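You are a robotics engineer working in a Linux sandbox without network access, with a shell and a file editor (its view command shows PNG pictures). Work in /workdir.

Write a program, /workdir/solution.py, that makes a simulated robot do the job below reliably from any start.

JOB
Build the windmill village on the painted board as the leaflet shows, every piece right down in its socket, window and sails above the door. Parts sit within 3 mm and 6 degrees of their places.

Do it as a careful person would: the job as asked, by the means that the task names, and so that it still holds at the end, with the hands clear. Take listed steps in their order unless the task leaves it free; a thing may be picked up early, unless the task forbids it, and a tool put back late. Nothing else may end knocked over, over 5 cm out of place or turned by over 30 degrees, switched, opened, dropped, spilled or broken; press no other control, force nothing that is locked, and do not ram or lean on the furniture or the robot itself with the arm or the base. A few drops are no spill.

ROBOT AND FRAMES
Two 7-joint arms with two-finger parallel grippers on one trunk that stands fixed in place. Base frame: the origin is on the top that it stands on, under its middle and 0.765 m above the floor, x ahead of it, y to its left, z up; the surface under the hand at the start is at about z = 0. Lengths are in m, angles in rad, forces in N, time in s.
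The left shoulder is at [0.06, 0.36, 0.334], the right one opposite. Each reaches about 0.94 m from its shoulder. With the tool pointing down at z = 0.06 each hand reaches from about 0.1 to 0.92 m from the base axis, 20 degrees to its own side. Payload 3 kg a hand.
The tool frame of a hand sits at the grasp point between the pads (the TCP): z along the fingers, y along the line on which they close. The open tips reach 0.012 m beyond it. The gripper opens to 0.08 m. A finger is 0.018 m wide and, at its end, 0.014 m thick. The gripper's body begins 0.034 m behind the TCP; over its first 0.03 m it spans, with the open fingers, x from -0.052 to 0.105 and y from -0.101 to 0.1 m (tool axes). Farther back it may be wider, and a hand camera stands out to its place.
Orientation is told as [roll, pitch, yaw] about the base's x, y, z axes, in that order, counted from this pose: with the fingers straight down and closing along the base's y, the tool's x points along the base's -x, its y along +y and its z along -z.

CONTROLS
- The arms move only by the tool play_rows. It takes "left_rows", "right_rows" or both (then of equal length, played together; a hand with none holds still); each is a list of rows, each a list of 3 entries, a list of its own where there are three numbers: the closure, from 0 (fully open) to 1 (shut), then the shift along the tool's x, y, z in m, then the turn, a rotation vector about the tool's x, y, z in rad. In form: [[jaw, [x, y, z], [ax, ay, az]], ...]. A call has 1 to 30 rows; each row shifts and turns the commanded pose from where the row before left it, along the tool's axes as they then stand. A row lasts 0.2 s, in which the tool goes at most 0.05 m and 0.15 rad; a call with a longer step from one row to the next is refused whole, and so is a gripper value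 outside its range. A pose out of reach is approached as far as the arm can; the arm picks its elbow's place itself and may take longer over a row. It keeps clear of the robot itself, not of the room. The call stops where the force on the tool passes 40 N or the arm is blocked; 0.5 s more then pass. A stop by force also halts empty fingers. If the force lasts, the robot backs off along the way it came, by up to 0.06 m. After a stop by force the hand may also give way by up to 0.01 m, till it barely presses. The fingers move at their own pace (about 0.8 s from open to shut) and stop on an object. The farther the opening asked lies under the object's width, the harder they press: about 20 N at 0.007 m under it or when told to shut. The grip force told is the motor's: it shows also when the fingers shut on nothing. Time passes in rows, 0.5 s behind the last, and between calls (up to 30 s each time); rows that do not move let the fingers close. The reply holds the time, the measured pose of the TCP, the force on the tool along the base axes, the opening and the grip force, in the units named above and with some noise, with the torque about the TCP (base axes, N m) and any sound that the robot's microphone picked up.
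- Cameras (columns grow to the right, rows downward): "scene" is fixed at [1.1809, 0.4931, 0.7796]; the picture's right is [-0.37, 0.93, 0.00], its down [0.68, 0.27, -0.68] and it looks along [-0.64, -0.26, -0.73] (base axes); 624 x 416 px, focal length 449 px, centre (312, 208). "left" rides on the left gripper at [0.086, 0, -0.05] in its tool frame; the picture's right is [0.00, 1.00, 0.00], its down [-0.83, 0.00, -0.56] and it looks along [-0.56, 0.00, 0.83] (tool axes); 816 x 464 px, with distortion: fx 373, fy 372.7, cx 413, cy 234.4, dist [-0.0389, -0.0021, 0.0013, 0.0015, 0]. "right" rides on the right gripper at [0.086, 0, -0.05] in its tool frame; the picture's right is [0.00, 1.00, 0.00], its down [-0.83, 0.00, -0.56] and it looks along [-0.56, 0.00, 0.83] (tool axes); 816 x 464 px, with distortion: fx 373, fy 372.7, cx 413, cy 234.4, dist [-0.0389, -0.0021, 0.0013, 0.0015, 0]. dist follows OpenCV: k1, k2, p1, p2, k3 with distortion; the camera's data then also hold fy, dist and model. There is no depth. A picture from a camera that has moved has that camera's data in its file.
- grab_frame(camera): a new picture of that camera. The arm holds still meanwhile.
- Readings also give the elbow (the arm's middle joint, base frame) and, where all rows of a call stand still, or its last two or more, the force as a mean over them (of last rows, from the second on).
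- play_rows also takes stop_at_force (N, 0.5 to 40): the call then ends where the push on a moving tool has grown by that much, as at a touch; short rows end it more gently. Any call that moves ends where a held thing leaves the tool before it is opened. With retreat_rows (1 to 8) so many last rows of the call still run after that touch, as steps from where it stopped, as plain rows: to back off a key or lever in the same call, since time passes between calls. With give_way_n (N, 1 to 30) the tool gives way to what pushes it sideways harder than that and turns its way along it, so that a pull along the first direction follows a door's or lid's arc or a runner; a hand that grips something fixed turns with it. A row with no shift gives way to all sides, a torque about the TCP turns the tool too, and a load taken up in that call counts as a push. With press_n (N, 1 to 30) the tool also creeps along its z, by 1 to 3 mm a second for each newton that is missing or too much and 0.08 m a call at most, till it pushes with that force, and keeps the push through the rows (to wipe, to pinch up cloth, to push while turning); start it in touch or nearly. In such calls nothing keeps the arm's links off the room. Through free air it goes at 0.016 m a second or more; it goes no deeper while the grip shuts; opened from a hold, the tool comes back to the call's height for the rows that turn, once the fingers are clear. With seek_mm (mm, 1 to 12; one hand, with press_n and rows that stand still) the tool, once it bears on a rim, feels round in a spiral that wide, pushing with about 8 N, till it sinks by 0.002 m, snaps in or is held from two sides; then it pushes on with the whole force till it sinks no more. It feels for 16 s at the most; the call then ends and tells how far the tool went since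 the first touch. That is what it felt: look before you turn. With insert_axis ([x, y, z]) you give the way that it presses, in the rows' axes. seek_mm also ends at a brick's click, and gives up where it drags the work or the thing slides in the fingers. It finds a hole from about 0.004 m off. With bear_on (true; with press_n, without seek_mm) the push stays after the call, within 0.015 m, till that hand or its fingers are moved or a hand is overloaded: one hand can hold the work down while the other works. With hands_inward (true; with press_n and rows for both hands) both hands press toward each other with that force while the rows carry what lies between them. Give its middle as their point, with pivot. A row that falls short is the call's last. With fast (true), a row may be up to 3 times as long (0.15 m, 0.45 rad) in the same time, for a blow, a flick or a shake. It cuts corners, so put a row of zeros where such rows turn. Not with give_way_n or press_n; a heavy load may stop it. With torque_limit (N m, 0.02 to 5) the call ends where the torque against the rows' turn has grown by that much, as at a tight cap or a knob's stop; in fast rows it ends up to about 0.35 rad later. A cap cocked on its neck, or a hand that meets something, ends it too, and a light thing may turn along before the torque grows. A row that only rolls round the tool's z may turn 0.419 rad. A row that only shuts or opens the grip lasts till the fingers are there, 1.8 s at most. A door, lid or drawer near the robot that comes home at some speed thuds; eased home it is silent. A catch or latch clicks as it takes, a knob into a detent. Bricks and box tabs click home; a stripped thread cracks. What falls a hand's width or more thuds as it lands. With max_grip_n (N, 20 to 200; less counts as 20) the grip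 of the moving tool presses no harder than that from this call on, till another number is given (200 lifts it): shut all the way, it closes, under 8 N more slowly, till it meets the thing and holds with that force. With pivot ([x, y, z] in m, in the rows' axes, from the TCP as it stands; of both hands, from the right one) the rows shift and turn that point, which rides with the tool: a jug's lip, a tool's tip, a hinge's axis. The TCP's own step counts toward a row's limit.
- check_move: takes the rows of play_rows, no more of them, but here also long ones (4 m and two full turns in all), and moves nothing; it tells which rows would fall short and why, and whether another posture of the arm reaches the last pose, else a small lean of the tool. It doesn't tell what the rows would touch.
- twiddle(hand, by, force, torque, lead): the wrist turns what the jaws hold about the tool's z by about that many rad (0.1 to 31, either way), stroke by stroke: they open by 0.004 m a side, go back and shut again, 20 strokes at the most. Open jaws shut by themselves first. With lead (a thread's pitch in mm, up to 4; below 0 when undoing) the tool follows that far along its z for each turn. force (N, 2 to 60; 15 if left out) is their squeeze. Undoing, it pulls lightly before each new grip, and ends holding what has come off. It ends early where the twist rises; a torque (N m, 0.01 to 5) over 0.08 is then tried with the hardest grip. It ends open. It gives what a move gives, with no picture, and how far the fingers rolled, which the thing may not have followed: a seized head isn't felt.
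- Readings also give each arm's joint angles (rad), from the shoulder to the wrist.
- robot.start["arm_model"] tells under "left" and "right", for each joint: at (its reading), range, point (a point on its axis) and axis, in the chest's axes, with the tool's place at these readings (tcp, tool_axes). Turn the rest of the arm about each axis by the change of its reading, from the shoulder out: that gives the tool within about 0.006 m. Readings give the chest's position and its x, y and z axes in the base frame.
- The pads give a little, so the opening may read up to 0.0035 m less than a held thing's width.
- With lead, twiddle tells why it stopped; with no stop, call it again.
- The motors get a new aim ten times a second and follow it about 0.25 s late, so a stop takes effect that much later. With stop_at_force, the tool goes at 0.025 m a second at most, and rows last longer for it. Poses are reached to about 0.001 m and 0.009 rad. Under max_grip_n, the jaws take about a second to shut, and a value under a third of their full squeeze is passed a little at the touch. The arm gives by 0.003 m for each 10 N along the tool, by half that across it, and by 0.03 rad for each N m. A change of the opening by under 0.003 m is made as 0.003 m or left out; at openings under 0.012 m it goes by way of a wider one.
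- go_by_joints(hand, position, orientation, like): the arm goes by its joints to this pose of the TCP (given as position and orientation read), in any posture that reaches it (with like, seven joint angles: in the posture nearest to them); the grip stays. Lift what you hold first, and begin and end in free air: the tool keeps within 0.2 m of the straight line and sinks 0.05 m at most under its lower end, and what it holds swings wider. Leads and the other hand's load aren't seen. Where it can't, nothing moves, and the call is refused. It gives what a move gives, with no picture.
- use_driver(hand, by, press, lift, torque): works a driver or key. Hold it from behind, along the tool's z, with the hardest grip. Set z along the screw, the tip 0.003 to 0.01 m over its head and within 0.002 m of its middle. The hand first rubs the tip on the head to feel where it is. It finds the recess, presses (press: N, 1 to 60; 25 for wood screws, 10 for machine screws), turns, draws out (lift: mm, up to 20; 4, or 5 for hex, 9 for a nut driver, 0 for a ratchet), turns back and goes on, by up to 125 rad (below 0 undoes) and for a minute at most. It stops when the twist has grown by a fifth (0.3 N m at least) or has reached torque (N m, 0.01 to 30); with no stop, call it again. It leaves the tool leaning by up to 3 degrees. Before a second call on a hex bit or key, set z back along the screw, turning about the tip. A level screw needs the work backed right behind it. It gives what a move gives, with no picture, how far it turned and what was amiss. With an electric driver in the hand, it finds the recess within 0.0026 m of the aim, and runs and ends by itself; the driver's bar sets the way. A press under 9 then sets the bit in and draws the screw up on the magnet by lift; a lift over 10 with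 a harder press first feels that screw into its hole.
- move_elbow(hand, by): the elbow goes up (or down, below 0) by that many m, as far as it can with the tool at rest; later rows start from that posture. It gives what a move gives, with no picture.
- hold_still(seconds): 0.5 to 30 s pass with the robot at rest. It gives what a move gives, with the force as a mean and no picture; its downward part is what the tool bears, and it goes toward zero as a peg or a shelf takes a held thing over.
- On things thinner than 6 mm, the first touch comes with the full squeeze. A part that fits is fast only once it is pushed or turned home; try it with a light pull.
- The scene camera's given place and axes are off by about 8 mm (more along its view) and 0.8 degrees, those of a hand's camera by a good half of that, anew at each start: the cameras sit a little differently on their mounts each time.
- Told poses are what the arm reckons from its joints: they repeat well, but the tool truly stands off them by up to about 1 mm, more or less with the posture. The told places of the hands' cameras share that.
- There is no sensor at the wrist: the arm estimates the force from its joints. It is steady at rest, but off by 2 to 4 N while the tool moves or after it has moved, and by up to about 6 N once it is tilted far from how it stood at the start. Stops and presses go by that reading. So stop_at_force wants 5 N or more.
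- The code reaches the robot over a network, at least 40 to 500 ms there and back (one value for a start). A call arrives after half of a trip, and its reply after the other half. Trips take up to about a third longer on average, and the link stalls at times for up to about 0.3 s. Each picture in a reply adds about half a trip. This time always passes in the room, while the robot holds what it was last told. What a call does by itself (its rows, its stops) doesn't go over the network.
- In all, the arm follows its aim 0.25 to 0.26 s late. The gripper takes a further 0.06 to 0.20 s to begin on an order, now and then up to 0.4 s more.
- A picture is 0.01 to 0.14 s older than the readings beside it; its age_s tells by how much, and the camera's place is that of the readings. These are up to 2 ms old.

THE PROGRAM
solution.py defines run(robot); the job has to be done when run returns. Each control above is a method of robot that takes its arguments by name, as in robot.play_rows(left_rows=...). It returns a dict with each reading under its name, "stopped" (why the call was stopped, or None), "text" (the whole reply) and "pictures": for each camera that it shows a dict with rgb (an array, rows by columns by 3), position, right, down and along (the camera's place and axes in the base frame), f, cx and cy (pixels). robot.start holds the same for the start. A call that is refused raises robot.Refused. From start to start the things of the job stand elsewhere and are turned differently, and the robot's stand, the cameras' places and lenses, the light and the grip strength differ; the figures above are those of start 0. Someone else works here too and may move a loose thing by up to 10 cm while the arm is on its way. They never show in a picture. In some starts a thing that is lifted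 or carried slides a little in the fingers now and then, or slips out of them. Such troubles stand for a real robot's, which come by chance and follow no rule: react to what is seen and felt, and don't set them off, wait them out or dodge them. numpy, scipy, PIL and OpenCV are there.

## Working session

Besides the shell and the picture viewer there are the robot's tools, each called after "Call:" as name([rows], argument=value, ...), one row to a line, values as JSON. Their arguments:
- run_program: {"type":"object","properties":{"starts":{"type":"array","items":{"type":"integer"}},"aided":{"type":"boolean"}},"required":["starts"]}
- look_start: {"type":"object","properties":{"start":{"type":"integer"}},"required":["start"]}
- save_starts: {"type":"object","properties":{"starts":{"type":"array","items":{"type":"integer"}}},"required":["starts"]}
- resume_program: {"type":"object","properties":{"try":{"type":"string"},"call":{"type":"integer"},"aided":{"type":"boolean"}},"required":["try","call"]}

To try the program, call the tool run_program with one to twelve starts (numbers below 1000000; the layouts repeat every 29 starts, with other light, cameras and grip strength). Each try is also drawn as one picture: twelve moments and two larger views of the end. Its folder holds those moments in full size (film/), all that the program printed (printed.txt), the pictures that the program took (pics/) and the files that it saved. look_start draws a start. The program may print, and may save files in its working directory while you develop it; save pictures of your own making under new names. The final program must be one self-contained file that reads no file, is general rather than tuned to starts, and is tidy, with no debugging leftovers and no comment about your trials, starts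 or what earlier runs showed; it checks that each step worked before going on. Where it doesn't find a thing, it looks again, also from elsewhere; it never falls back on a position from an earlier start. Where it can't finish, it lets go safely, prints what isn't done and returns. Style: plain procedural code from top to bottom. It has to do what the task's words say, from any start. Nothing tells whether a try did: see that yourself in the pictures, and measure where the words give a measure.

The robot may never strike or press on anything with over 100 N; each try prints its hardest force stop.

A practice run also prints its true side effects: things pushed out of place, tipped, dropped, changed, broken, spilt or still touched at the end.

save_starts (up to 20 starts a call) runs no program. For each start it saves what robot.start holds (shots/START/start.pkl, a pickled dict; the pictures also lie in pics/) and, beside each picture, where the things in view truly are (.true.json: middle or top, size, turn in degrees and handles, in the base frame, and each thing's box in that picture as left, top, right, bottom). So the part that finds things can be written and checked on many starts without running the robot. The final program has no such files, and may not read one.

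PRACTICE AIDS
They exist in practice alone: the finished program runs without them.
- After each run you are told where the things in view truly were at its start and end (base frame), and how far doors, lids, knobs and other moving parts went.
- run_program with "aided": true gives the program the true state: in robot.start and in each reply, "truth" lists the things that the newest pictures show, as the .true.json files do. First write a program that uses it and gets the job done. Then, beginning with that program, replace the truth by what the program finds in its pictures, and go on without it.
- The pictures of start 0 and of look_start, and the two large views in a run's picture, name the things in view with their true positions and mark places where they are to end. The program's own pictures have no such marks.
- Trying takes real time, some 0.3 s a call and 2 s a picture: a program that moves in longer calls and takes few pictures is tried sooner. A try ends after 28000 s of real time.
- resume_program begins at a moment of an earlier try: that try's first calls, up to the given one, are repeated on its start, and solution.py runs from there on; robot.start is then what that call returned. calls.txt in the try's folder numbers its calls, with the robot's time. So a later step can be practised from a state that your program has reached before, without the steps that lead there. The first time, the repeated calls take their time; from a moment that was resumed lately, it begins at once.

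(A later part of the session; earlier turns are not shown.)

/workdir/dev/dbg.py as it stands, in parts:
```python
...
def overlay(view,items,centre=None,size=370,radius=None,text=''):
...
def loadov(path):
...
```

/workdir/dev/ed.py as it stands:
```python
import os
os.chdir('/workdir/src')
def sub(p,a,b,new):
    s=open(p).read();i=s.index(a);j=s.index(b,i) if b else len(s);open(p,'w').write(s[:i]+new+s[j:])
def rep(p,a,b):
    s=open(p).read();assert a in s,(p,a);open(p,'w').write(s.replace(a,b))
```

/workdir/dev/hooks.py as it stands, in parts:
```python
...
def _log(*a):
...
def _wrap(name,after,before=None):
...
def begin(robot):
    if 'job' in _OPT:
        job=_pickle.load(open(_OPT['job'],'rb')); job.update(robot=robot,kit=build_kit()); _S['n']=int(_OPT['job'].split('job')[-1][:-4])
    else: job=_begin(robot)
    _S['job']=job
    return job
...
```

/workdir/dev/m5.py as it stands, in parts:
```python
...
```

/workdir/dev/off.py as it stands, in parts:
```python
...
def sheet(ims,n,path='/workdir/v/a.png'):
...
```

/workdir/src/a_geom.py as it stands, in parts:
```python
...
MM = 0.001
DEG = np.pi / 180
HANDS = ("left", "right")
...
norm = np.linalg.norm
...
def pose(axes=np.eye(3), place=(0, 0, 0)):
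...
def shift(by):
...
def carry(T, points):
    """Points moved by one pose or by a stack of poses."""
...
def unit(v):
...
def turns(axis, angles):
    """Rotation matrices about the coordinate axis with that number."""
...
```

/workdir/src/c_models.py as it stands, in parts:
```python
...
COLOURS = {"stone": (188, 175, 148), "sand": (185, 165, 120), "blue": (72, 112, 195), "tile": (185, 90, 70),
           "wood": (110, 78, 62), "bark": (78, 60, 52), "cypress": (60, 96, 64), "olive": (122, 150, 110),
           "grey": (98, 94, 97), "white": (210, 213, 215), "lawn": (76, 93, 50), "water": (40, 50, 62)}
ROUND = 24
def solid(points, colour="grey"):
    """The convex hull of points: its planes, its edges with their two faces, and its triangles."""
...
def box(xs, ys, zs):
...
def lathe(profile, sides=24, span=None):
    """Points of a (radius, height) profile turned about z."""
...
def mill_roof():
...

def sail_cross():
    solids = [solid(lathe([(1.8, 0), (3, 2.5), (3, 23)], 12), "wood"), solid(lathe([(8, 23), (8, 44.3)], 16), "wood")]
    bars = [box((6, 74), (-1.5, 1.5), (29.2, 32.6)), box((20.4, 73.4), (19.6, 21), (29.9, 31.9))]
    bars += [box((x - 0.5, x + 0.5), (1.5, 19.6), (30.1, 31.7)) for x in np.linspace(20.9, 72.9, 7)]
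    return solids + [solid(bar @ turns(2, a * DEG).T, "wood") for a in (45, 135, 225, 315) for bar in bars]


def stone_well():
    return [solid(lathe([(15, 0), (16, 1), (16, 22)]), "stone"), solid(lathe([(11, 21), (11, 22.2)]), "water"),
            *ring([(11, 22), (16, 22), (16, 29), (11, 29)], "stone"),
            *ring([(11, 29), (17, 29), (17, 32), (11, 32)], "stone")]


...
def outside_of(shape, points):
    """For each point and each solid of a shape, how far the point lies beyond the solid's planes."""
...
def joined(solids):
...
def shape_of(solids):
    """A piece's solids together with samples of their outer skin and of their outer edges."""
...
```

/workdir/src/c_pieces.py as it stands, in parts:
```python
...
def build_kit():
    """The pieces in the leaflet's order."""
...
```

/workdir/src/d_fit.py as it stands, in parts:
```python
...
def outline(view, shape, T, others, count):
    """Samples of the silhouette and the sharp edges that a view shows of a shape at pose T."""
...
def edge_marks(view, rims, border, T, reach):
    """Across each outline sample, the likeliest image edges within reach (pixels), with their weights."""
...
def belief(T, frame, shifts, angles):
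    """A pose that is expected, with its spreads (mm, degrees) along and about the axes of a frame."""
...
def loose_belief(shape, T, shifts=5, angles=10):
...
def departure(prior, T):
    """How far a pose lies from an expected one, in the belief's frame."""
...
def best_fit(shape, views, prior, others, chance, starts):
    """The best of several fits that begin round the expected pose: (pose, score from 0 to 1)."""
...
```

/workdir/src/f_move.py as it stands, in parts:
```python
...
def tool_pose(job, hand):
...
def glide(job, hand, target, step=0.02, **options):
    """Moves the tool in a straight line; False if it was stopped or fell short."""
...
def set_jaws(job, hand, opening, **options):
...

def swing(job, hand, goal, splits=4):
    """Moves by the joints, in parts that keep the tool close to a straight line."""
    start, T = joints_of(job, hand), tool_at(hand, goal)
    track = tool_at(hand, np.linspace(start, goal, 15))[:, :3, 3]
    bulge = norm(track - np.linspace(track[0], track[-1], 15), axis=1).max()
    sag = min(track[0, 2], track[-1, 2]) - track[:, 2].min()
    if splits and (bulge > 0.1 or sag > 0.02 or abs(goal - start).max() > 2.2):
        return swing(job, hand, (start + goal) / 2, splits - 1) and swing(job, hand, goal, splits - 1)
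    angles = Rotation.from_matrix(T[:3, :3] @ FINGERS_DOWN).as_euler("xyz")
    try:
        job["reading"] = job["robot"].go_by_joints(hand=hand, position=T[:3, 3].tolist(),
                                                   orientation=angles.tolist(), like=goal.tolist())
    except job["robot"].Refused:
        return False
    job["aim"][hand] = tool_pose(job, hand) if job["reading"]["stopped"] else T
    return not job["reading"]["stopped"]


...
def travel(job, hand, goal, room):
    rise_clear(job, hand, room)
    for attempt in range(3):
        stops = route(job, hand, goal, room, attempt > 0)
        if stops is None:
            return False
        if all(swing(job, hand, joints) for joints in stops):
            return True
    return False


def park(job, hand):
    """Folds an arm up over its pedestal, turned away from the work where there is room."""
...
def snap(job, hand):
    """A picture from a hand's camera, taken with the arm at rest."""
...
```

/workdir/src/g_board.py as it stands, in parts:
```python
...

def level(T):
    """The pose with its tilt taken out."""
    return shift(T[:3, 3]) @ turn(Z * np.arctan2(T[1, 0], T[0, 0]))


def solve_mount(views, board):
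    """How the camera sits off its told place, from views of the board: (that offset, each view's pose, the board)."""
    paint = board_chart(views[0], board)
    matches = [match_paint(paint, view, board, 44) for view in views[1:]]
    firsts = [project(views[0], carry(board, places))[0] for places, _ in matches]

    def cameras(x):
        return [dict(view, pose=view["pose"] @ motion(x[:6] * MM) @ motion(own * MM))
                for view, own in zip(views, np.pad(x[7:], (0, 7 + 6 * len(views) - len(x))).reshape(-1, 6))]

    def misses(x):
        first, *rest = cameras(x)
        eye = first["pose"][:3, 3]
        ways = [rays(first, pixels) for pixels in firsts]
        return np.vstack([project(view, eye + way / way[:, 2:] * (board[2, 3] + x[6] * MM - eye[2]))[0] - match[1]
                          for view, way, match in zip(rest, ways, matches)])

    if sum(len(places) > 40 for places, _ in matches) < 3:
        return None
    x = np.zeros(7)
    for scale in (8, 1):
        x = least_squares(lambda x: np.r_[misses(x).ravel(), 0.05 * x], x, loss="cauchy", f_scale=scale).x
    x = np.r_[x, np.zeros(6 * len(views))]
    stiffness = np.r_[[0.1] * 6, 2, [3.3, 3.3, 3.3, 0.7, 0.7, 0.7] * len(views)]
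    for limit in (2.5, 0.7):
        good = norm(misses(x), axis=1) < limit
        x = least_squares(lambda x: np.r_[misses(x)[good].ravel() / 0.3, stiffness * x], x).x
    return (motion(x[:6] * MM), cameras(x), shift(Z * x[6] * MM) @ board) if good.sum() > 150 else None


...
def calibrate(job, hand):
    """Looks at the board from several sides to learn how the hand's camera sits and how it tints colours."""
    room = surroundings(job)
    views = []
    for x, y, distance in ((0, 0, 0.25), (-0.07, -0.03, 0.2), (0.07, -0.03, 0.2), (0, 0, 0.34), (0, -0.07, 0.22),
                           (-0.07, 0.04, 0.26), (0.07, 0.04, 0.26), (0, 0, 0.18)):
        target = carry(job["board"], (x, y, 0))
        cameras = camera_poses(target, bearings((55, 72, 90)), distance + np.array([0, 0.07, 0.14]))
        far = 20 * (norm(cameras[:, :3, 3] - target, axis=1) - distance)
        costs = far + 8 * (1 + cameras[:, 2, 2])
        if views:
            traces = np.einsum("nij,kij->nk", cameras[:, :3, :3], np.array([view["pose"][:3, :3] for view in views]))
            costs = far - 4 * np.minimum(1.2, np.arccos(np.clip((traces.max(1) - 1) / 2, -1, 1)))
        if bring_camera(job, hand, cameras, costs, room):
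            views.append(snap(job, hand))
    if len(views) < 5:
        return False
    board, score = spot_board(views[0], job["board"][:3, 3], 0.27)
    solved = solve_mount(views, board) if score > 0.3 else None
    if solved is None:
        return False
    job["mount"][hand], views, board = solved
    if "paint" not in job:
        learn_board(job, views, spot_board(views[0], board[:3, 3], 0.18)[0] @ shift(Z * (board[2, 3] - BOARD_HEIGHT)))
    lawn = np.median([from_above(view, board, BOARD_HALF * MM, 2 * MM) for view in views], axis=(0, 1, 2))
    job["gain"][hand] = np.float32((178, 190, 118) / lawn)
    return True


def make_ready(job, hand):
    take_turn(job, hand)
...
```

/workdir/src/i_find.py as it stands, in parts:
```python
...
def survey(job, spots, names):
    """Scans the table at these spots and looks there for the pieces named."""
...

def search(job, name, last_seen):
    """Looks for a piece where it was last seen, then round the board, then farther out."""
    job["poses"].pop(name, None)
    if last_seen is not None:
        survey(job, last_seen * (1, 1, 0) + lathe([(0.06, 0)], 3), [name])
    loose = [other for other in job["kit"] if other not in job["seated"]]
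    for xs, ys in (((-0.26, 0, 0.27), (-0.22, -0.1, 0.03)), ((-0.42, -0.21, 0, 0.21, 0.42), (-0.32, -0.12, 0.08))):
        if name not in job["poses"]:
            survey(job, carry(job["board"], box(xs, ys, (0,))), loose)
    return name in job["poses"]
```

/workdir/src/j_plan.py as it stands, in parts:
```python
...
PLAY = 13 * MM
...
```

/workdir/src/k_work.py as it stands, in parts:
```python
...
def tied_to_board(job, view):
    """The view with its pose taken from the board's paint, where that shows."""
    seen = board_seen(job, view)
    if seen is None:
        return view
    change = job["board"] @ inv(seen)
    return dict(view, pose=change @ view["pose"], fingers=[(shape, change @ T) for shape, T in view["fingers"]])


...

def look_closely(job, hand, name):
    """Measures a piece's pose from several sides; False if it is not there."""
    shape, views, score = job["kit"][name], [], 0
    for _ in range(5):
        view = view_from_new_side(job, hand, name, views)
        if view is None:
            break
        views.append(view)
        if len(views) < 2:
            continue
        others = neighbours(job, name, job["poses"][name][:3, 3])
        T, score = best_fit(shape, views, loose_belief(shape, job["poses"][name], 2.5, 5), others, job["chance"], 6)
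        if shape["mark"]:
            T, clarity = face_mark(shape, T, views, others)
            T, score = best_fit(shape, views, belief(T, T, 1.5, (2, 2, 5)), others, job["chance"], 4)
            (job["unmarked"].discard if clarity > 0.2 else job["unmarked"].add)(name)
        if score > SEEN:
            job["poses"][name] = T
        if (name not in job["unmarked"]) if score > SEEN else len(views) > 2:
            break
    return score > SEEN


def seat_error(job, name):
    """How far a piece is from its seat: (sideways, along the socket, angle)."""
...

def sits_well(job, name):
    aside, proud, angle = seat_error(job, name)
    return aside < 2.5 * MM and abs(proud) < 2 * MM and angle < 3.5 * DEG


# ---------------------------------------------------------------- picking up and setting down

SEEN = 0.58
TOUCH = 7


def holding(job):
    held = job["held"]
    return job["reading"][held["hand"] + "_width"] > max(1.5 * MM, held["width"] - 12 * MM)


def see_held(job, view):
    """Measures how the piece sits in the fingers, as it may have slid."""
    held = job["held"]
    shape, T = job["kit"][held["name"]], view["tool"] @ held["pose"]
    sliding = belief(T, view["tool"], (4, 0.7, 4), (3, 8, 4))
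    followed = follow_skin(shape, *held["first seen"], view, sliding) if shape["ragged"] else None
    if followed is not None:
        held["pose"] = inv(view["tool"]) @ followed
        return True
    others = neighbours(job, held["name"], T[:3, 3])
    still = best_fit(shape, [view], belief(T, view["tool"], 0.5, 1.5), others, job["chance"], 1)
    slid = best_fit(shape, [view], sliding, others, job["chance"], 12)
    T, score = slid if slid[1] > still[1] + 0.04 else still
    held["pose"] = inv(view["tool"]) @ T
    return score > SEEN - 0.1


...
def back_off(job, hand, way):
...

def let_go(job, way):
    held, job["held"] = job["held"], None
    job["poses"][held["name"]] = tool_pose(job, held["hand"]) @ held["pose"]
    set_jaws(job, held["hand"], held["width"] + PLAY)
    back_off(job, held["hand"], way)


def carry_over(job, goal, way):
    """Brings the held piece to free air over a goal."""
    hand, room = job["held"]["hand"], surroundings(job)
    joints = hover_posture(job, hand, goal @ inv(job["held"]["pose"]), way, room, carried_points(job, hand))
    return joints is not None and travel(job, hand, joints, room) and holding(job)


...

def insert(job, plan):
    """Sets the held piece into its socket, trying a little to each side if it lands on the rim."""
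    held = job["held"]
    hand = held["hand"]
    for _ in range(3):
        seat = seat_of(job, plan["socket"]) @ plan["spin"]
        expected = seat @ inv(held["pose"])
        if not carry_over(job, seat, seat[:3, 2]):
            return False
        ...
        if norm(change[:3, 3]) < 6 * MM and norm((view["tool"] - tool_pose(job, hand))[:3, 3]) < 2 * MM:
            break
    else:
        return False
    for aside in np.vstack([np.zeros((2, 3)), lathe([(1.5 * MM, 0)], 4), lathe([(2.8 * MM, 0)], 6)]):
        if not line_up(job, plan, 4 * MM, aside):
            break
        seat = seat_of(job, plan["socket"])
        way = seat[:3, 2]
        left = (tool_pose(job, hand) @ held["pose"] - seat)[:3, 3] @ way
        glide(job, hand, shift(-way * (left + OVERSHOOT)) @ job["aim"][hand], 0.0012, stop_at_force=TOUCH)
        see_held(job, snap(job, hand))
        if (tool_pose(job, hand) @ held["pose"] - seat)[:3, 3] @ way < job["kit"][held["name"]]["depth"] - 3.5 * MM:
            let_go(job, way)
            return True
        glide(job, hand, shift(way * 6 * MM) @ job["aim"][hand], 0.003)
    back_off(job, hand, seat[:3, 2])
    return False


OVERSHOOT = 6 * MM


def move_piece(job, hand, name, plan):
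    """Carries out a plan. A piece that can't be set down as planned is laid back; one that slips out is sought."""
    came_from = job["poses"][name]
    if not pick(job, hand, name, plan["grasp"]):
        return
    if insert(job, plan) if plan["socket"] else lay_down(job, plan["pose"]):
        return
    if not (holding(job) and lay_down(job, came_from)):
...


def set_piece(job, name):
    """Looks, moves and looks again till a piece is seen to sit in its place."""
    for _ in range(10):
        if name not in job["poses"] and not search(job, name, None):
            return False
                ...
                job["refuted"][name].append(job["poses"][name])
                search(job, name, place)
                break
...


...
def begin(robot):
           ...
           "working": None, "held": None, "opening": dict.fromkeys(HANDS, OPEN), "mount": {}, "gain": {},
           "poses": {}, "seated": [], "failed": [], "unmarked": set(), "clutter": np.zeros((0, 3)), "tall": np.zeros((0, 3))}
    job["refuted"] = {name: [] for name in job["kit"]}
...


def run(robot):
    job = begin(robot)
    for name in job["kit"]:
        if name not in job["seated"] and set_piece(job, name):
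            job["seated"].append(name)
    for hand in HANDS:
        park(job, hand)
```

View /workdir/v/a.png

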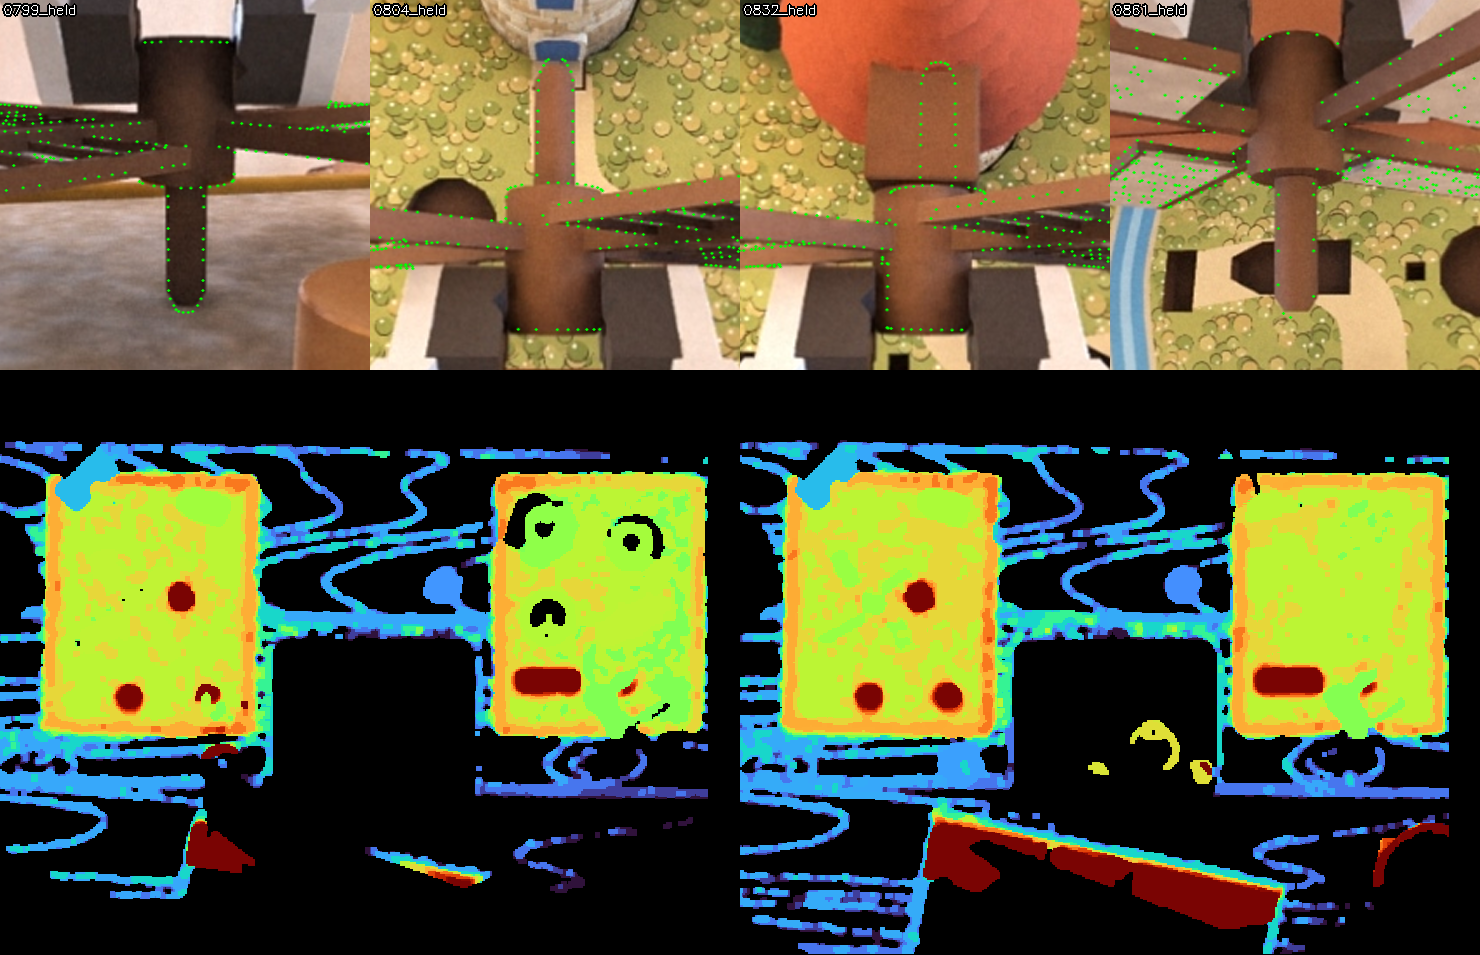

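```bash
cd /workdir && cat dev/m6.py | head -50; cat > dev/s1.py <<'E'
exec(open('/workdir/dev/dbg.py').read())
kit=build_kit()
ims=[]
for f,i in (('0799_held',0),('0804_held',0),('0861_held',0),('0881_look',0)):
    name,T,views,poses,board=loadov(f'/workdir/runs/011_start0/ov/{f}_sailcross.pkl')
    ims.append(np.ascontiguousarray(views[i]['image'][:,:,::-1]))
cv2.imwrite('/workdir/v/a.png',np.vstack([np.hstack(ims[:2]),np.hstack(ims[2:])]))
E
cd dev && python3 s1.py
```

```text
from m5 import *
import re
SRC={
"tower foot":'''[solid(lathe([(28, 0), ({r0=29}, 1), ({r0}, 10), (({r1=27}*42+{r0}*8)/50, 52)]), "stone"),
            *ring([({ri=20.5}, 52), (({r1}*42+{r0}*8)/50, 52), ({r1}, 60), ({rc=22.2}, 60), ({ri}, {zc=58.4})], "stone"),
            solid(box((-{sx=9}, {sx}), (-{sy=39}, -26), (0, {sz=14})), "stone"),
            solid(arched({fw=9}, {sz}, {ft=44.5}, (-{fy=29.8}, -25)), "white"), solid(arched({dw=7}, {sz}, {dt=42.4}, (-{fy}-.4, -25)), "blue")]''',
"tower top":'''[solid(lathe([(19, 0), (20, 1), (20, 8)]), "stone"), solid(lathe([({r0=27.3}, {z0=8}), (({r1=26}*34+{r0}*8)/42, 42)]), "stone"),
            *ring([({ri=20.5}, 42), (({r1}*34+{r0}*8)/42, 42), ({r1}, {h=50}), ({rc=22.2}, {h}), ({ri}, {zc=48.4})], "stone"),
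            solid(arched({fw=7}, {fb=16}, {ft=36}, (-{fy=27.6}, -23)), "white"), solid(arched({dw=5}, {db=18}, {dt=34}, (-{fy}-.4, -23)), "blue")]''',
"mill roof":'''(lambda M:[solid(lathe([(19, 0), (20, 1), (20, 8)]), "bark"),
            solid(lathe([({r=28.5}, {z0=8}), ({r}, {z1=18}), ({r2=3.5}, 49.5), ({r3=1.5}, 52)]), "tile"),
            solid(carry(M, box((-{bx=8.5}, {bx}), (-{bl=8.5}, {bh=8.5}), (-26, 0)) * MM) / MM, "wood"), solid(carry(M, lathe([(3.5, -1), ({rh=3.7}, 0.15)], 12) * MM) / MM, "bark")])(shift((0, -{my=33.5} * MM, {mz=29} * MM)) @ turn(X * {a=40} *2* DEG))''',
"tall cypress":'''[solid(lathe([(3, 0), (4, 1), (4, 18)], 12), "bark"),
            solid(lathe([(r, {z0=14} + s * (125 - {z0})) for r, s in [({a=6}, 0), ({b=10.5}, 0.06), ({c=12.3}, 0.15), ({d=13.1}, 0.3), ({e=12.6}, 0.48), ({f=10.8}, 0.66), ({g=7.8}, 0.83), ({h=4.4}, 0.95), (1.2, 1)]], 16), "cypress")]''',
"short cypress":'''[solid(lathe([(3, 0), ({r=4}, 1), ({r}, 18)], 12), "bark"),
            solid(lathe([(r, {z0=14} + s * (85 - {z0})) for r, s in [({a=6}, 0), ({b=10.5}, 0.06), ({c=12.3}, 0.15), ({d=13.1}, 0.3), ({e=12.6}, 0.48), ({f=10.8}, 0.66), ({g=7.8}, 0.83), ({h=4.4}, 0.95), (1.2, 1)]], 16), "cypress")]''',
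"olive tree":'''[solid(lathe([(3, 0), ({r=4}, 1), ({r}, {z=22})], 12), "bark"), solid(lathe([({r}, {z}), ({r2=8.5}, 37)], 12), "bark"),
            solid(lathe([({R=24.5} * np.sin(a), {c=51} + {H=16} * np.cos(a)) for a in np.linspace(0.15, np.pi - 0.15, 10)], 20), "olive")]''',
"sail cross":'''[solid(lathe([(2.2, 0), (3, 1), (3, 23)], 12), "bark"), solid(lathe([({r=8}-1, {z0=20}), ({r}, {z0}+1), ({r}, {z1=44}-1), ({r}-1, {z1})], 16), "wood")]+[solid(bar @ turns(2, a * DEG).T, "wood") for a in (45, 135, 225, 315) for bar in 
    [box((6, {L=74.5}), (-{w=2}, {w}), ({zb=29}, {zt=33})), box(({x0=20.6}-.6, {x1=73.4}+.6), ({y0=18.4}, {y1=20}), ({zl=31}-1, {zl}+1))]+[box((x - {t=0.6}, x + {t}), ({w}, {y0}), ({zl}-.8, {zl}+.8)) for x in np.linspace({x0}, {x1}, 7)]]''',
"donkey":'''[solid([(x, side * y, z) for x, y in ((-{pb=23}, {pw=10}), ({pk=12}, {pw}), ({pf=23}, {pn=4})) for side in (-1, 1) for z in (0, {ph=12})], "lawn"), solid(egg(({bx=-4}, 0, {bz=35}), ({ba=15.5}, {bb=7}, {bc=7.5})), "grey"),
              solid(egg(({nx=12.5}, 0, {nz=42}), (8.5, {nb=4}, {nc=4.5}), -50), "grey"), solid(egg(({hx=21}, 0, {hz=45.5}), ({ha=8}, {hb=3.8}, {hc=4}), 25), "grey"),
              solid(egg(({mx=26}, 0, {mz=42.5}), ({mr=3}, {mr}, {mr})), "white")]+[s for side in (-1,1) for s in [solid(egg(({sx=-4}, {sy=7.5} * side, {sz=38}), ({sa=7.5}, {sb=4}, {sc=8})), "white"),
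                   solid(egg(({ex=15.3}, {ey=2.8} * side, {ez=53}), (2, 1.3, 5.3), -12), "grey")]+[solid(lathe([({lr=1.8}, {ph}), ({lr}, 32)], 10) + (x, {ly=3.6} * side, 0), "grey") for x in ({l0=-13.5}, {l1=6.5})]]''',
}
SRC["well roof"]='''[solid([(x, y, z) for x in (-{L=29}, {L}) for y, z in ((-{w=15}, {z0=55}), ({w}, {z0}), ({w}, {z1=61}), (0, {z2=69}), (-{w}, {z1}))], "wood"),
              solid(lathe([({r=2.5}, -22), ({r}, 22)], 10)[:, ::-1] + (0, 0, {zr=45}), "bark")]+[s for side in (-1,1) for s in [solid(np.vstack([box((-{l=3}, {l}), (-{l}, {l}), (1, {z0})), box((-2.2, 2.2), (-2.2, 2.2), (0,))]) + ({lx=25} * side, 0, 0), "wood"), solid([(x, side * y, z) for x in (-{T=28.5}, {T}) for y, z in ((0, {z2}), (0, {z3=71.3}), ({ty=16}, {tz=63}), ({w}, {z1}))], "tile")]]'''
def rim_shape(solids):
    shape=joined(solids);rims=[]
    for k,body in enumerate(solids):
        rim=np.array([np.r_[a+(b-a)*(i+.5)/c,unit(b-a),l,r] for a,b,l,r in body['edges'] for c in [round(norm(b-a)/(1.2*MM))] for i in range(c)])
        free=np.delete(outside_of(shape,rim[:,:3]),k,axis=1).min(1)>.05*MM
        rims.append(np.c_[rim[free],np.tile(body['colour'],(free.sum(),1))])
    shape['rims']=np.vstack(rims).reshape(-1,5,3);return shape
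for n in sys.argv[1:]:
    src=SRC[n];P={k:float(v) for k,v in re.findall(r'\{(\w+)=([-\d.]+)\}',src)};fmt=re.sub(r'\{(\w+)(=[-\d.]+)?\}',r'({\1})',src)
    T,s0=posed(n);views=D[n][1];P0=dict(P)
    for step,sig in ((.7,1.6),(.5,1.2),(.35,1.),(.25,.9)):
        sh=shape_of(eval(fmt.format(**P)))
        up=T[2,2]>.999
        T0=T.copy()
        if up: T0=level(T);T0[2,3]=.008*(T[2,3]>.004)
        T,s=fit_edges(sh,T,views,belief(T0,T0,(2,2,.15),(.1,.1,4)) if up else loose_belief(sh,T,2,3),reaches=(5,3))
        Ts=[fit_edges(sh,T,[v],belief(T,pose(v['pose'][:3,:3],T[:3,3]),(.3,.3,.01),.01),reaches=(3,))[0] for v in views]
        def score(P):
            sh=rim_shape(eval(fmt.format(**P)));out=[]
            for v,Tk in zip(views,Ts):
                m=edge_marks(v,*outline(v,sh,Tk,[],1500),Tk,4)
                out.append((np.minimum(1,m['weight']/.4)*np.exp(-.5*(m['offset']/sig)**2)).max(1))
```

View /workdir/v/a.png

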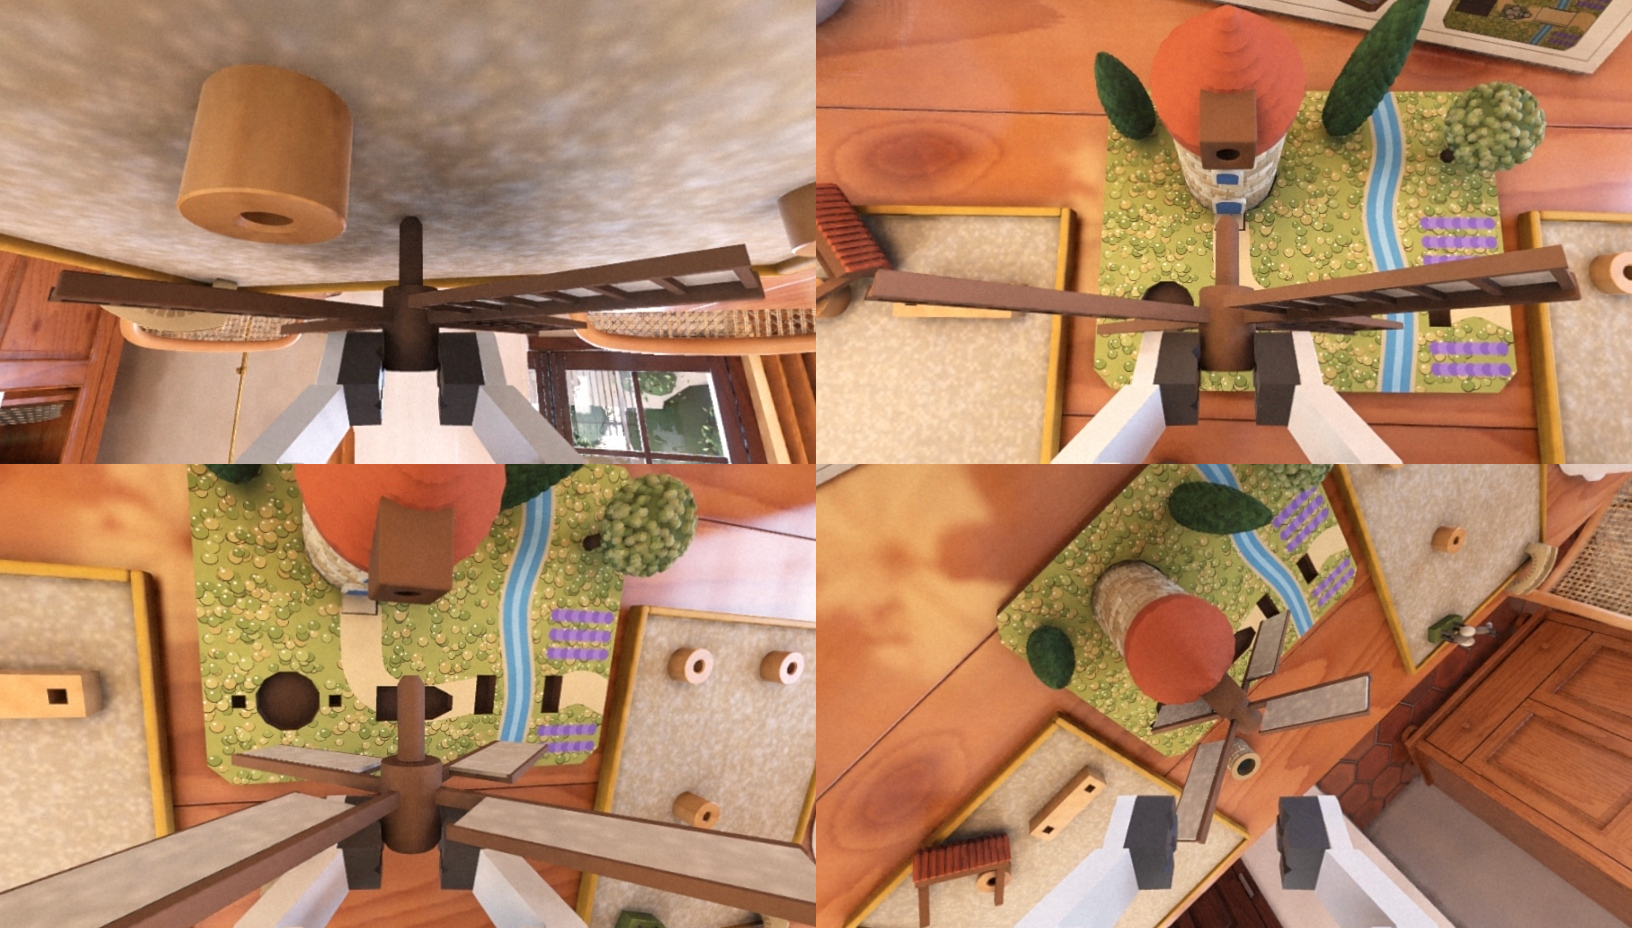

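```bash
cd /workdir && cat > dev/m7.py <<'E'
exec(open('/workdir/dev/dbg.py').read())
import re
COLOURS['canvas']=(185,170,150)
src='''[solid(lathe([({rt=1.8}, 0), ({ra=3}, {zc=2.5}), ({ra}, {z0=23})], 12), "wood"), solid(lathe([({r=8}, {z0}), ({r}, {z1=44.3})], 16), "wood")]+[solid(bar @ turns(2, a * DEG).T, "wood" if k else "canvas") for a in (45, 135, 225, 315) for k,bar in enumerate(
    [box(({x0=20.9},{x1=72.9}),({w=1.5},{y0=19.6}),({zl=31}-{lt=1}-{c=0.2},{zl}-{lt}+.3)), box((6, {L=74}), (-{w}, {w}), ({zb=29.2}, {zt=32.6})), box(({x0}-{t=0.6}, {x1}+{t}), ({y0}, {y1=21}), ({zl}-{lt}, {zl}+{lt}))]+[box((x - {t}, x + {t}), ({w}, {y0}), ({zl}-{lt}, {zl}+{lt})) for x in np.linspace({x0}, {x1}, 7)])]'''
def rim_shape(solids):
    shape=joined(solids);rims=[]
    for k,body in enumerate(solids):
        rim=np.array([np.r_[a+(b-a)*(i+.5)/c,unit(b-a),l,r] for a,b,l,r in body['edges'] for c in [round(norm(b-a)/(2*MM))] for i in range(c)])
        free=np.delete(outside_of(shape,rim[:,:3]),k,axis=1).min(1)>.05*MM
        rims.append(np.c_[rim[free],np.tile(body['colour'],(free.sum(),1))])
    shape['rims']=np.vstack(rims).reshape(-1,5,3);return shape
P={k:float(v) for k,v in re.findall(r'\{(\w+)=([-\d.]+)\}',src)};fmt=re.sub(r'\{(\w+)(=[-\d.]+)?\}',r'({\1})',src)
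roof=shape_of(mill_roof())
data=[]
for f in ('0799_held','0804_held','0861_held','0899_held','0938_held','0774_look','0783_look','0840_look','0881_look'):
    name,T,views,poses,board=loadov(f'/workdir/runs/011_start0/ov/{f}_sailcross.pkl'); data.append([T,views,[(roof,poses['mill roof'])]])
for step,sig in ((.5,2.5),(.4,2),(.3,1.5),(.2,1.2),(.15,1.)):
    sh=shape_of(eval(fmt.format(**P))); sh['ragged']=False
    ss=[]
    for d in data:
        d[0],s=best_fit(sh,d[1],loose_belief(sh,d[0],.5,.7),d[2],np.random.default_rng(0),3); ss.append(s)
    def score(P):
        try: sh=rim_shape(eval(fmt.format(**P)))
        except Exception: return -1
        out=[]
        for T,views,o in data:
            for v in views:
                rims,b=outline(v,sh,T,o,500)
                m=edge_marks(v,rims,b,T,5)
                out.append((np.minimum(1,m['weight']/.4)*np.exp(-.5*(m['offset']/sig)**2)).max(1))
        return np.concatenate(out).mean()
    best=score(P)
    for k in P:
        if k in('c',): continue
        for d in (step,-step):
            s=score(dict(P,**{k:P[k]+d}))
            if s>best: best=s;P[k]=round(P[k]+d,2);break
    print(np.round(ss,2),round(best,3),P,flush=True)
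sh=shape_of(eval(fmt.format(**P))); sh['ragged']=False
sheet([overlay(d[1][0],[(sh,d[0])],size=740,radius=.07) for d in (data[1],data[2],data[5],data[8])],2)
E
cd dev && time python3 m7.py
```

```text
[0.65 0.62 0.68 0.66 0.69 0.76 0.78 0.7  0.79] 0.894 {'rt': 1.8, 'ra': 3.5, 'zc': 3.0, 'z0': 23.0, 'r': 8.0, 'z1': 44.8, 'x0': 20.9, 'x1': 72.9, 'w': 1.5, 'y0': 19.6, 'zl': 31.0, 'lt': 1.0, 'c': 0.2, 'L': 74.0, 'zb': 29.2, 'zt': 33.1, 't': 0.6, 'y1': 21.0}
[0.68 0.68 0.73 0.73 0.72 0.78 0.79 0.74 0.81] 0.874 {'rt': 1.4, 'ra': 3.5, 'zc': 3.4, 'z0': 23.0, 'r': 8.0, 'z1': 44.8, 'x0': 20.9, 'x1': 73.3, 'w': 1.5, 'y0': 19.6, 'zl': 31.0, 'lt': 1.0, 'c': 0.2, 'L': 74.0, 'zb': 29.2, 'zt': 33.1, 't': 0.6, 'y1': 21.0}
[0.7  0.67 0.73 0.73 0.73 0.77 0.79 0.74 0.82] 0.845 {'rt': 1.4, 'ra': 3.5, 'zc': 3.4, 'z0': 23.3, 'r': 7.7, 'z1': 45.1, 'x0': 20.6, 'x1': 73.3, 'w': 1.5, 'y0': 19.6, 'zl': 30.7, 'lt': 1.0, 'c': 0.2, 'L': 74.0, 'zb': 29.2, 'zt': 33.1, 't': 0.9, 'y1': 21.0}
[0.78 0.73 0.77 0.78 0.77 0.79 0.8  0.77 0.82] 0.825 {'rt': 1.4, 'ra': 3.5, 'zc': 3.6, 'z0': 23.1, 'r': 7.7, 'z1': 45.1, 'x0': 20.8, 'x1': 73.1, 'w': 1.5, 'y0': 19.6, 'zl': 30.7, 'lt': 1.0, 'c': 0.2, 'L': 74.2, 'zb': 29.2, 'zt': 33.1, 't': 0.9, 'y1': 21.2}
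[0.74 0.73 0.78 0.77 0.77 0.8  0.81 0.78 0.84] 0.797 {'rt': 1.25, 'ra': 3.5, 'zc': 3.6, 'z0': 23.25, 'r': 7.85, 'z1': 45.1, 'x0': 20.95, 'x1': 72.95, 'w': 1.35, 'y0': 19.6, 'zl': 30.55, 'lt': 1.0, 'c': 0.2, 'L': 74.05, 'zb': 29.2, 'zt': 33.25, 't': 0.9, 'y1': 21.2}
real	0m23.168s
user	0m43.098s
sys	0m0.096s
```

View /workdir/v/a.png

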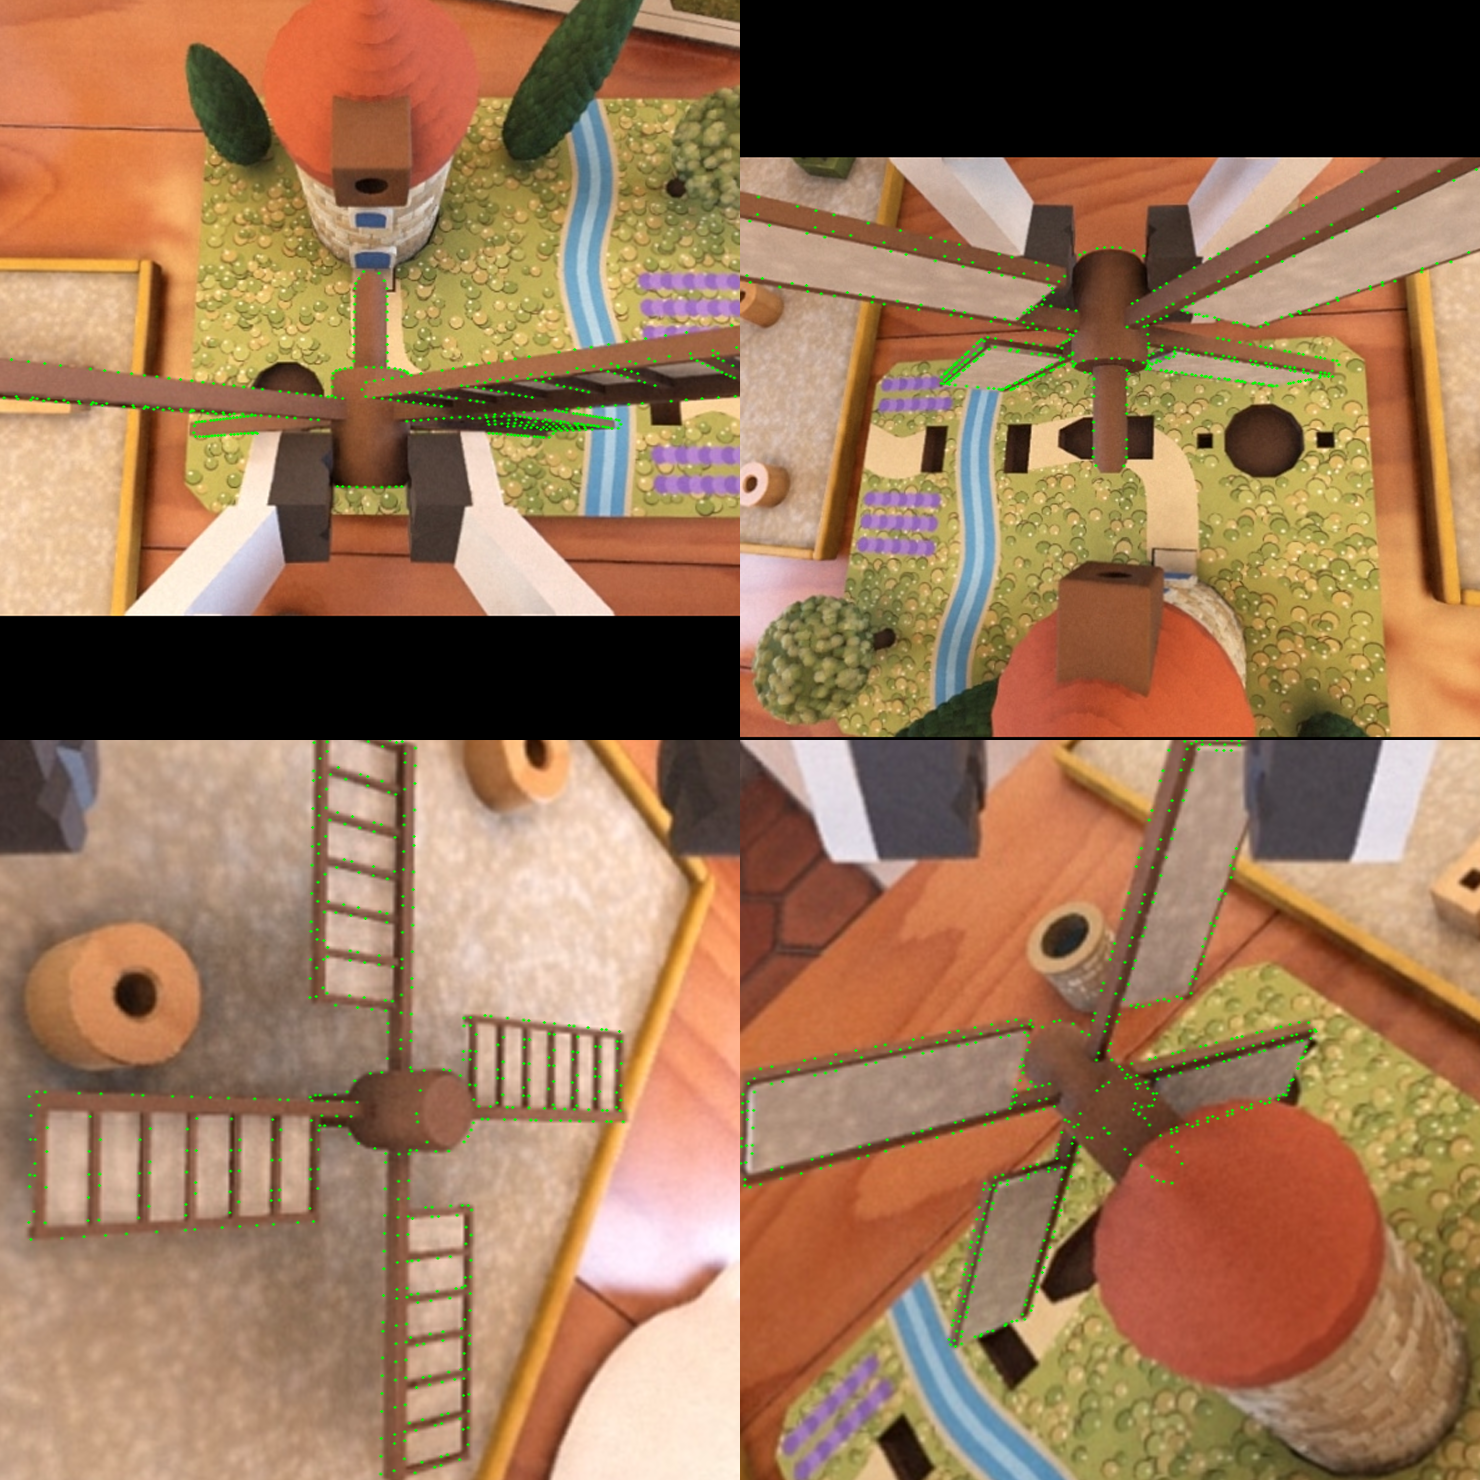

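```bash
cd /workdir && python3 - <<'E'
exec(open('dev/ed.py').read())
rep('c_models.py','"water": (40, 50, 62)}','"water": (40, 50, 62),\n           "canvas": (180, 170, 155)}')
sub('c_models.py','def sail_cross','def stone_well','''def sail_cross():
    solids = [solid(lathe([(2, 0), (3.5, 2.5), (3.5, 23)], 12), "wood"), solid(lathe([(8, 23), (8, 45)], 16), "wood")]
    blade = [(box((6, 74), (-1.4, 1.4), (29.2, 33.2)), "wood"), (box((20.2, 73.8), (19.6, 21.2), (29.6, 31.6)), "wood"),
             (box((21, 73), (1.4, 19.6), (29.3, 29.9)), "canvas")]
    blade += [(box((x - 0.8, x + 0.8), (1.4, 19.6), (29.6, 31.6)), "wood") for x in np.linspace(21, 73, 7)]
    return solids + [solid(part @ turns(2, a * DEG).T, colour) for a in (45, 135, 225, 315) for part, colour in blade]


''')
rep('i_find.py','''def search(job, name, last_seen):
    """Looks for a piece where it was last seen, then round the board, then farther out."""
    job["poses"].pop(name, None)
    if last_seen is not None:
        survey(job, last_seen * (1, 1, 0) + lathe([(0.06, 0)], 3), [name])
''','''def lose(job, name, T):
    """Notes that a piece is no longer at that pose."""
    job["poses"].pop(name, None)
    job["last seen"][name] = carry(T, job["kit"][name]["middle"]) * (1, 1, 0)


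def search(job, name):
    """Looks for a piece where it was last seen, then round the board, then farther out."""
    if name in job["last seen"]:
        survey(job, job["last seen"][name] + lathe([(0.06, 0)], 3), [name])
''')
sub('g_board.py','def level(','def solve_mount','')
rep('k_work.py','''def look_closely(''','''def level_ground(job, name):
    """Takes the grain out of the heights round a piece, as its lowest point tells what it rests on."""
    shape, T, clutter = job["kit"][name], job["poses"][name], job["clutter"]
    ground = max(0, carry(T, shape["hull"])[:, 2].min())
    near = norm(clutter[:, :2] - carry(T, shape["middle"])[:2], axis=1) < shape["radius"] + 0.04
    clutter[near & (abs(clutter[:, 2] - ground - 1.25 * MM) < 1.25 * MM), 2] = ground


def look_closely(''')
rep('k_work.py','''            job["poses"][name] = T
        if (name not''','''            job["poses"][name] = T
            level_ground(job, name)
        if (name not''')
sub('k_work.py','def sits_well','# ----','''def sits_well(job, name):
    """Whether a piece is in its place, with more to spare when it has just been set. The sails droop on their axle."""
    aside, proud, angle = seat_error(job, name)
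    limit = 5 if name in job["seated"] or name == "sail cross" else 3.5
    return aside < 2.5 * MM and abs(proud) < 2 * MM and angle < limit * DEG


''')
rep('k_work.py','TOUCH = 7\n','TOUCH = 7\nOVERSHOOT = 6 * MM\n')
rep('k_work.py','OVERSHOOT = 6 * MM\n\n\ndef move_piece','def move_piece')
rep('k_work.py','def insert(job, plan):','''def way_left(job, seat):
    """How far the held piece still has to go along its socket."""
    return (tool_pose(job, job["held"]["hand"]) @ job["held"]["pose"] - seat)[:3, 3] @ seat[:3, 2]


def advance(job, seat, left):
    hand = job["held"]["hand"]
    glide(job, hand, shift(seat[:3, 2] * (left - way_left(job, seat))) @ job["aim"][hand], 0.0012, stop_at_force=TOUCH)
    return snap(job, hand)


def lower_in(job, seat):
    """Lowers the held piece till it touches; False if that is on the socket's rim."""
    see_held(job, advance(job, seat, -OVERSHOOT))
    return way_left(job, seat) < job["kit"][job["held"]["name"]]["depth"] - 3.5 * MM


def slide_in(job, seat):
    """Slides the sails' axle in. The mill would tip before any force is felt, so its roof is watched instead."""
    held = job["held"]
    shape = job["kit"][held["name"]]

    def roof_at(left, prior):
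        view = tied_to_board(job, advance(job, seat, left))
        sails = (shape, view["tool"] @ held["pose"])
        return best_fit(job["kit"][shape["on"]], [view], prior, [sails], job["chance"], 6)[0]

    roof = job["poses"][shape["on"]]
    yielding = belief(roof, seat, (0.3, 0.3, 2.5), 0.3)
    for left in np.array([0.85, 0.65, 0.4, 0.2]) * shape["depth"]:
        if departure(yielding, roof_at(left, yielding))[2] < -2 * MM:
            job["poses"][shape["on"]] = roof_at(shape["depth"] + 2 * MM, belief(roof, roof, (0.7, 0.7, 0.1), (0.1, 0.1, 3)))
            return False
    advance(job, seat, 0)
    return True


def insert(job, plan):''')
sub('k_work.py','''        way = seat[:3, 2]
        left =''','''    back_off(job, hand, seat''','''        if (lower_in if seat[2, 2] > 0.9 else slide_in)(job, seat):
            let_go(job, seat[:3, 2])
            return True
        glide(job, hand, shift(seat[:3, 2] * 6 * MM) @ job["aim"][hand], 0.003)
''')
rep('k_work.py','''    return dict(view, pose=change @ view["pose"], fingers=[(shape, change @ T) for shape, T in view["fingers"]])''',
'''    return dict(view, pose=change @ view["pose"], tool=change @ view["tool"],
                fingers=[(shape, change @ T) for shape, T in view["fingers"]])''')
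sub('k_work.py','def let_go','def carry_over','''def let_go(job, way):
    held = job["held"]
    job["poses"][held["name"]] = tool_pose(job, held["hand"]) @ held["pose"]
    if not holding(job):
        lose(job, held["name"], job["poses"][held["name"]])
    job["held"] = None
    set_jaws(job, held["hand"], held["width"] + PLAY)
    back_off(job, held["hand"], way)


''')
rep('k_work.py','search(job, name, None)','search(job, name)')
rep('k_work.py','search(job, name, place)','lose(job, name, job["poses"][name])')
rep('k_work.py','''                return True
            plan = plan_move''','''                return True
            if any(job["kit"][other]["on"] == name for other in job["seated"]):
                return False
            plan = plan_move''')
rep('k_work.py','"poses": {}, "seated": [], "failed": [], "unmarked": set(), "clutter"','"poses": {}, "last seen": {}, "seated": [], "failed": [], "unmarked": set(),\n           "clutter"')
sub('k_work.py','def run(',None,'''def run(robot):
    job = begin(robot)
    for name in job["kit"]:
        if name not in job["seated"]:
            if not set_piece(job, name):
                break
            job["seated"].append(name)
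    undone = [name for name in job["kit"] if name not in job["seated"] or not set_piece(job, name)]
    for hand in HANDS:
        park(job, hand)
    print("Not done: " + ", ".join(undone) if undone else "The village is built.")
''')
rep('f_move.py','''        if all(swing(job, hand, joints) for joints in stops):
            return True
''','''        if all(swing(job, hand, joints) for joints in stops):
            return True
        if job["held"] and not holding(job):
            break
''')
sub('k_work.py','def holding','def see_held','')
rep('f_move.py','def swing(','''def holding(job):
    held = job["held"]
    return job["reading"][held["hand"] + "_width"] > max(1.5 * MM, held["width"] - 12 * MM)


def swing(''')
E
cat >> dev/hooks.py <<'E'
def _a(r,b,prior,T):
    if abs(prior['spread'][2]-.0025)<1e-9 and abs(prior['spread'][0]-.0003)<1e-9 and _S.get('fit') and _S['fit'][0] is T: _log('   roof %.1f score %.2f'%(r[2]*1000,_S['fit'][1]))
_wrap('departure',_a)
E
python3 - <<'E'
s=open('/workdir/dev/hooks.py').read()
s=s.replace("job.update(robot=robot,kit=build_kit());","job.update(robot=robot,kit=build_kit()); job.setdefault('last seen',{});")
open('/workdir/dev/hooks.py','w').write(s)
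E
./build.sh "dict(job='/workdir/runs/011_start0/job767.pkl',limit=500)"
```

```text
(no output)
```

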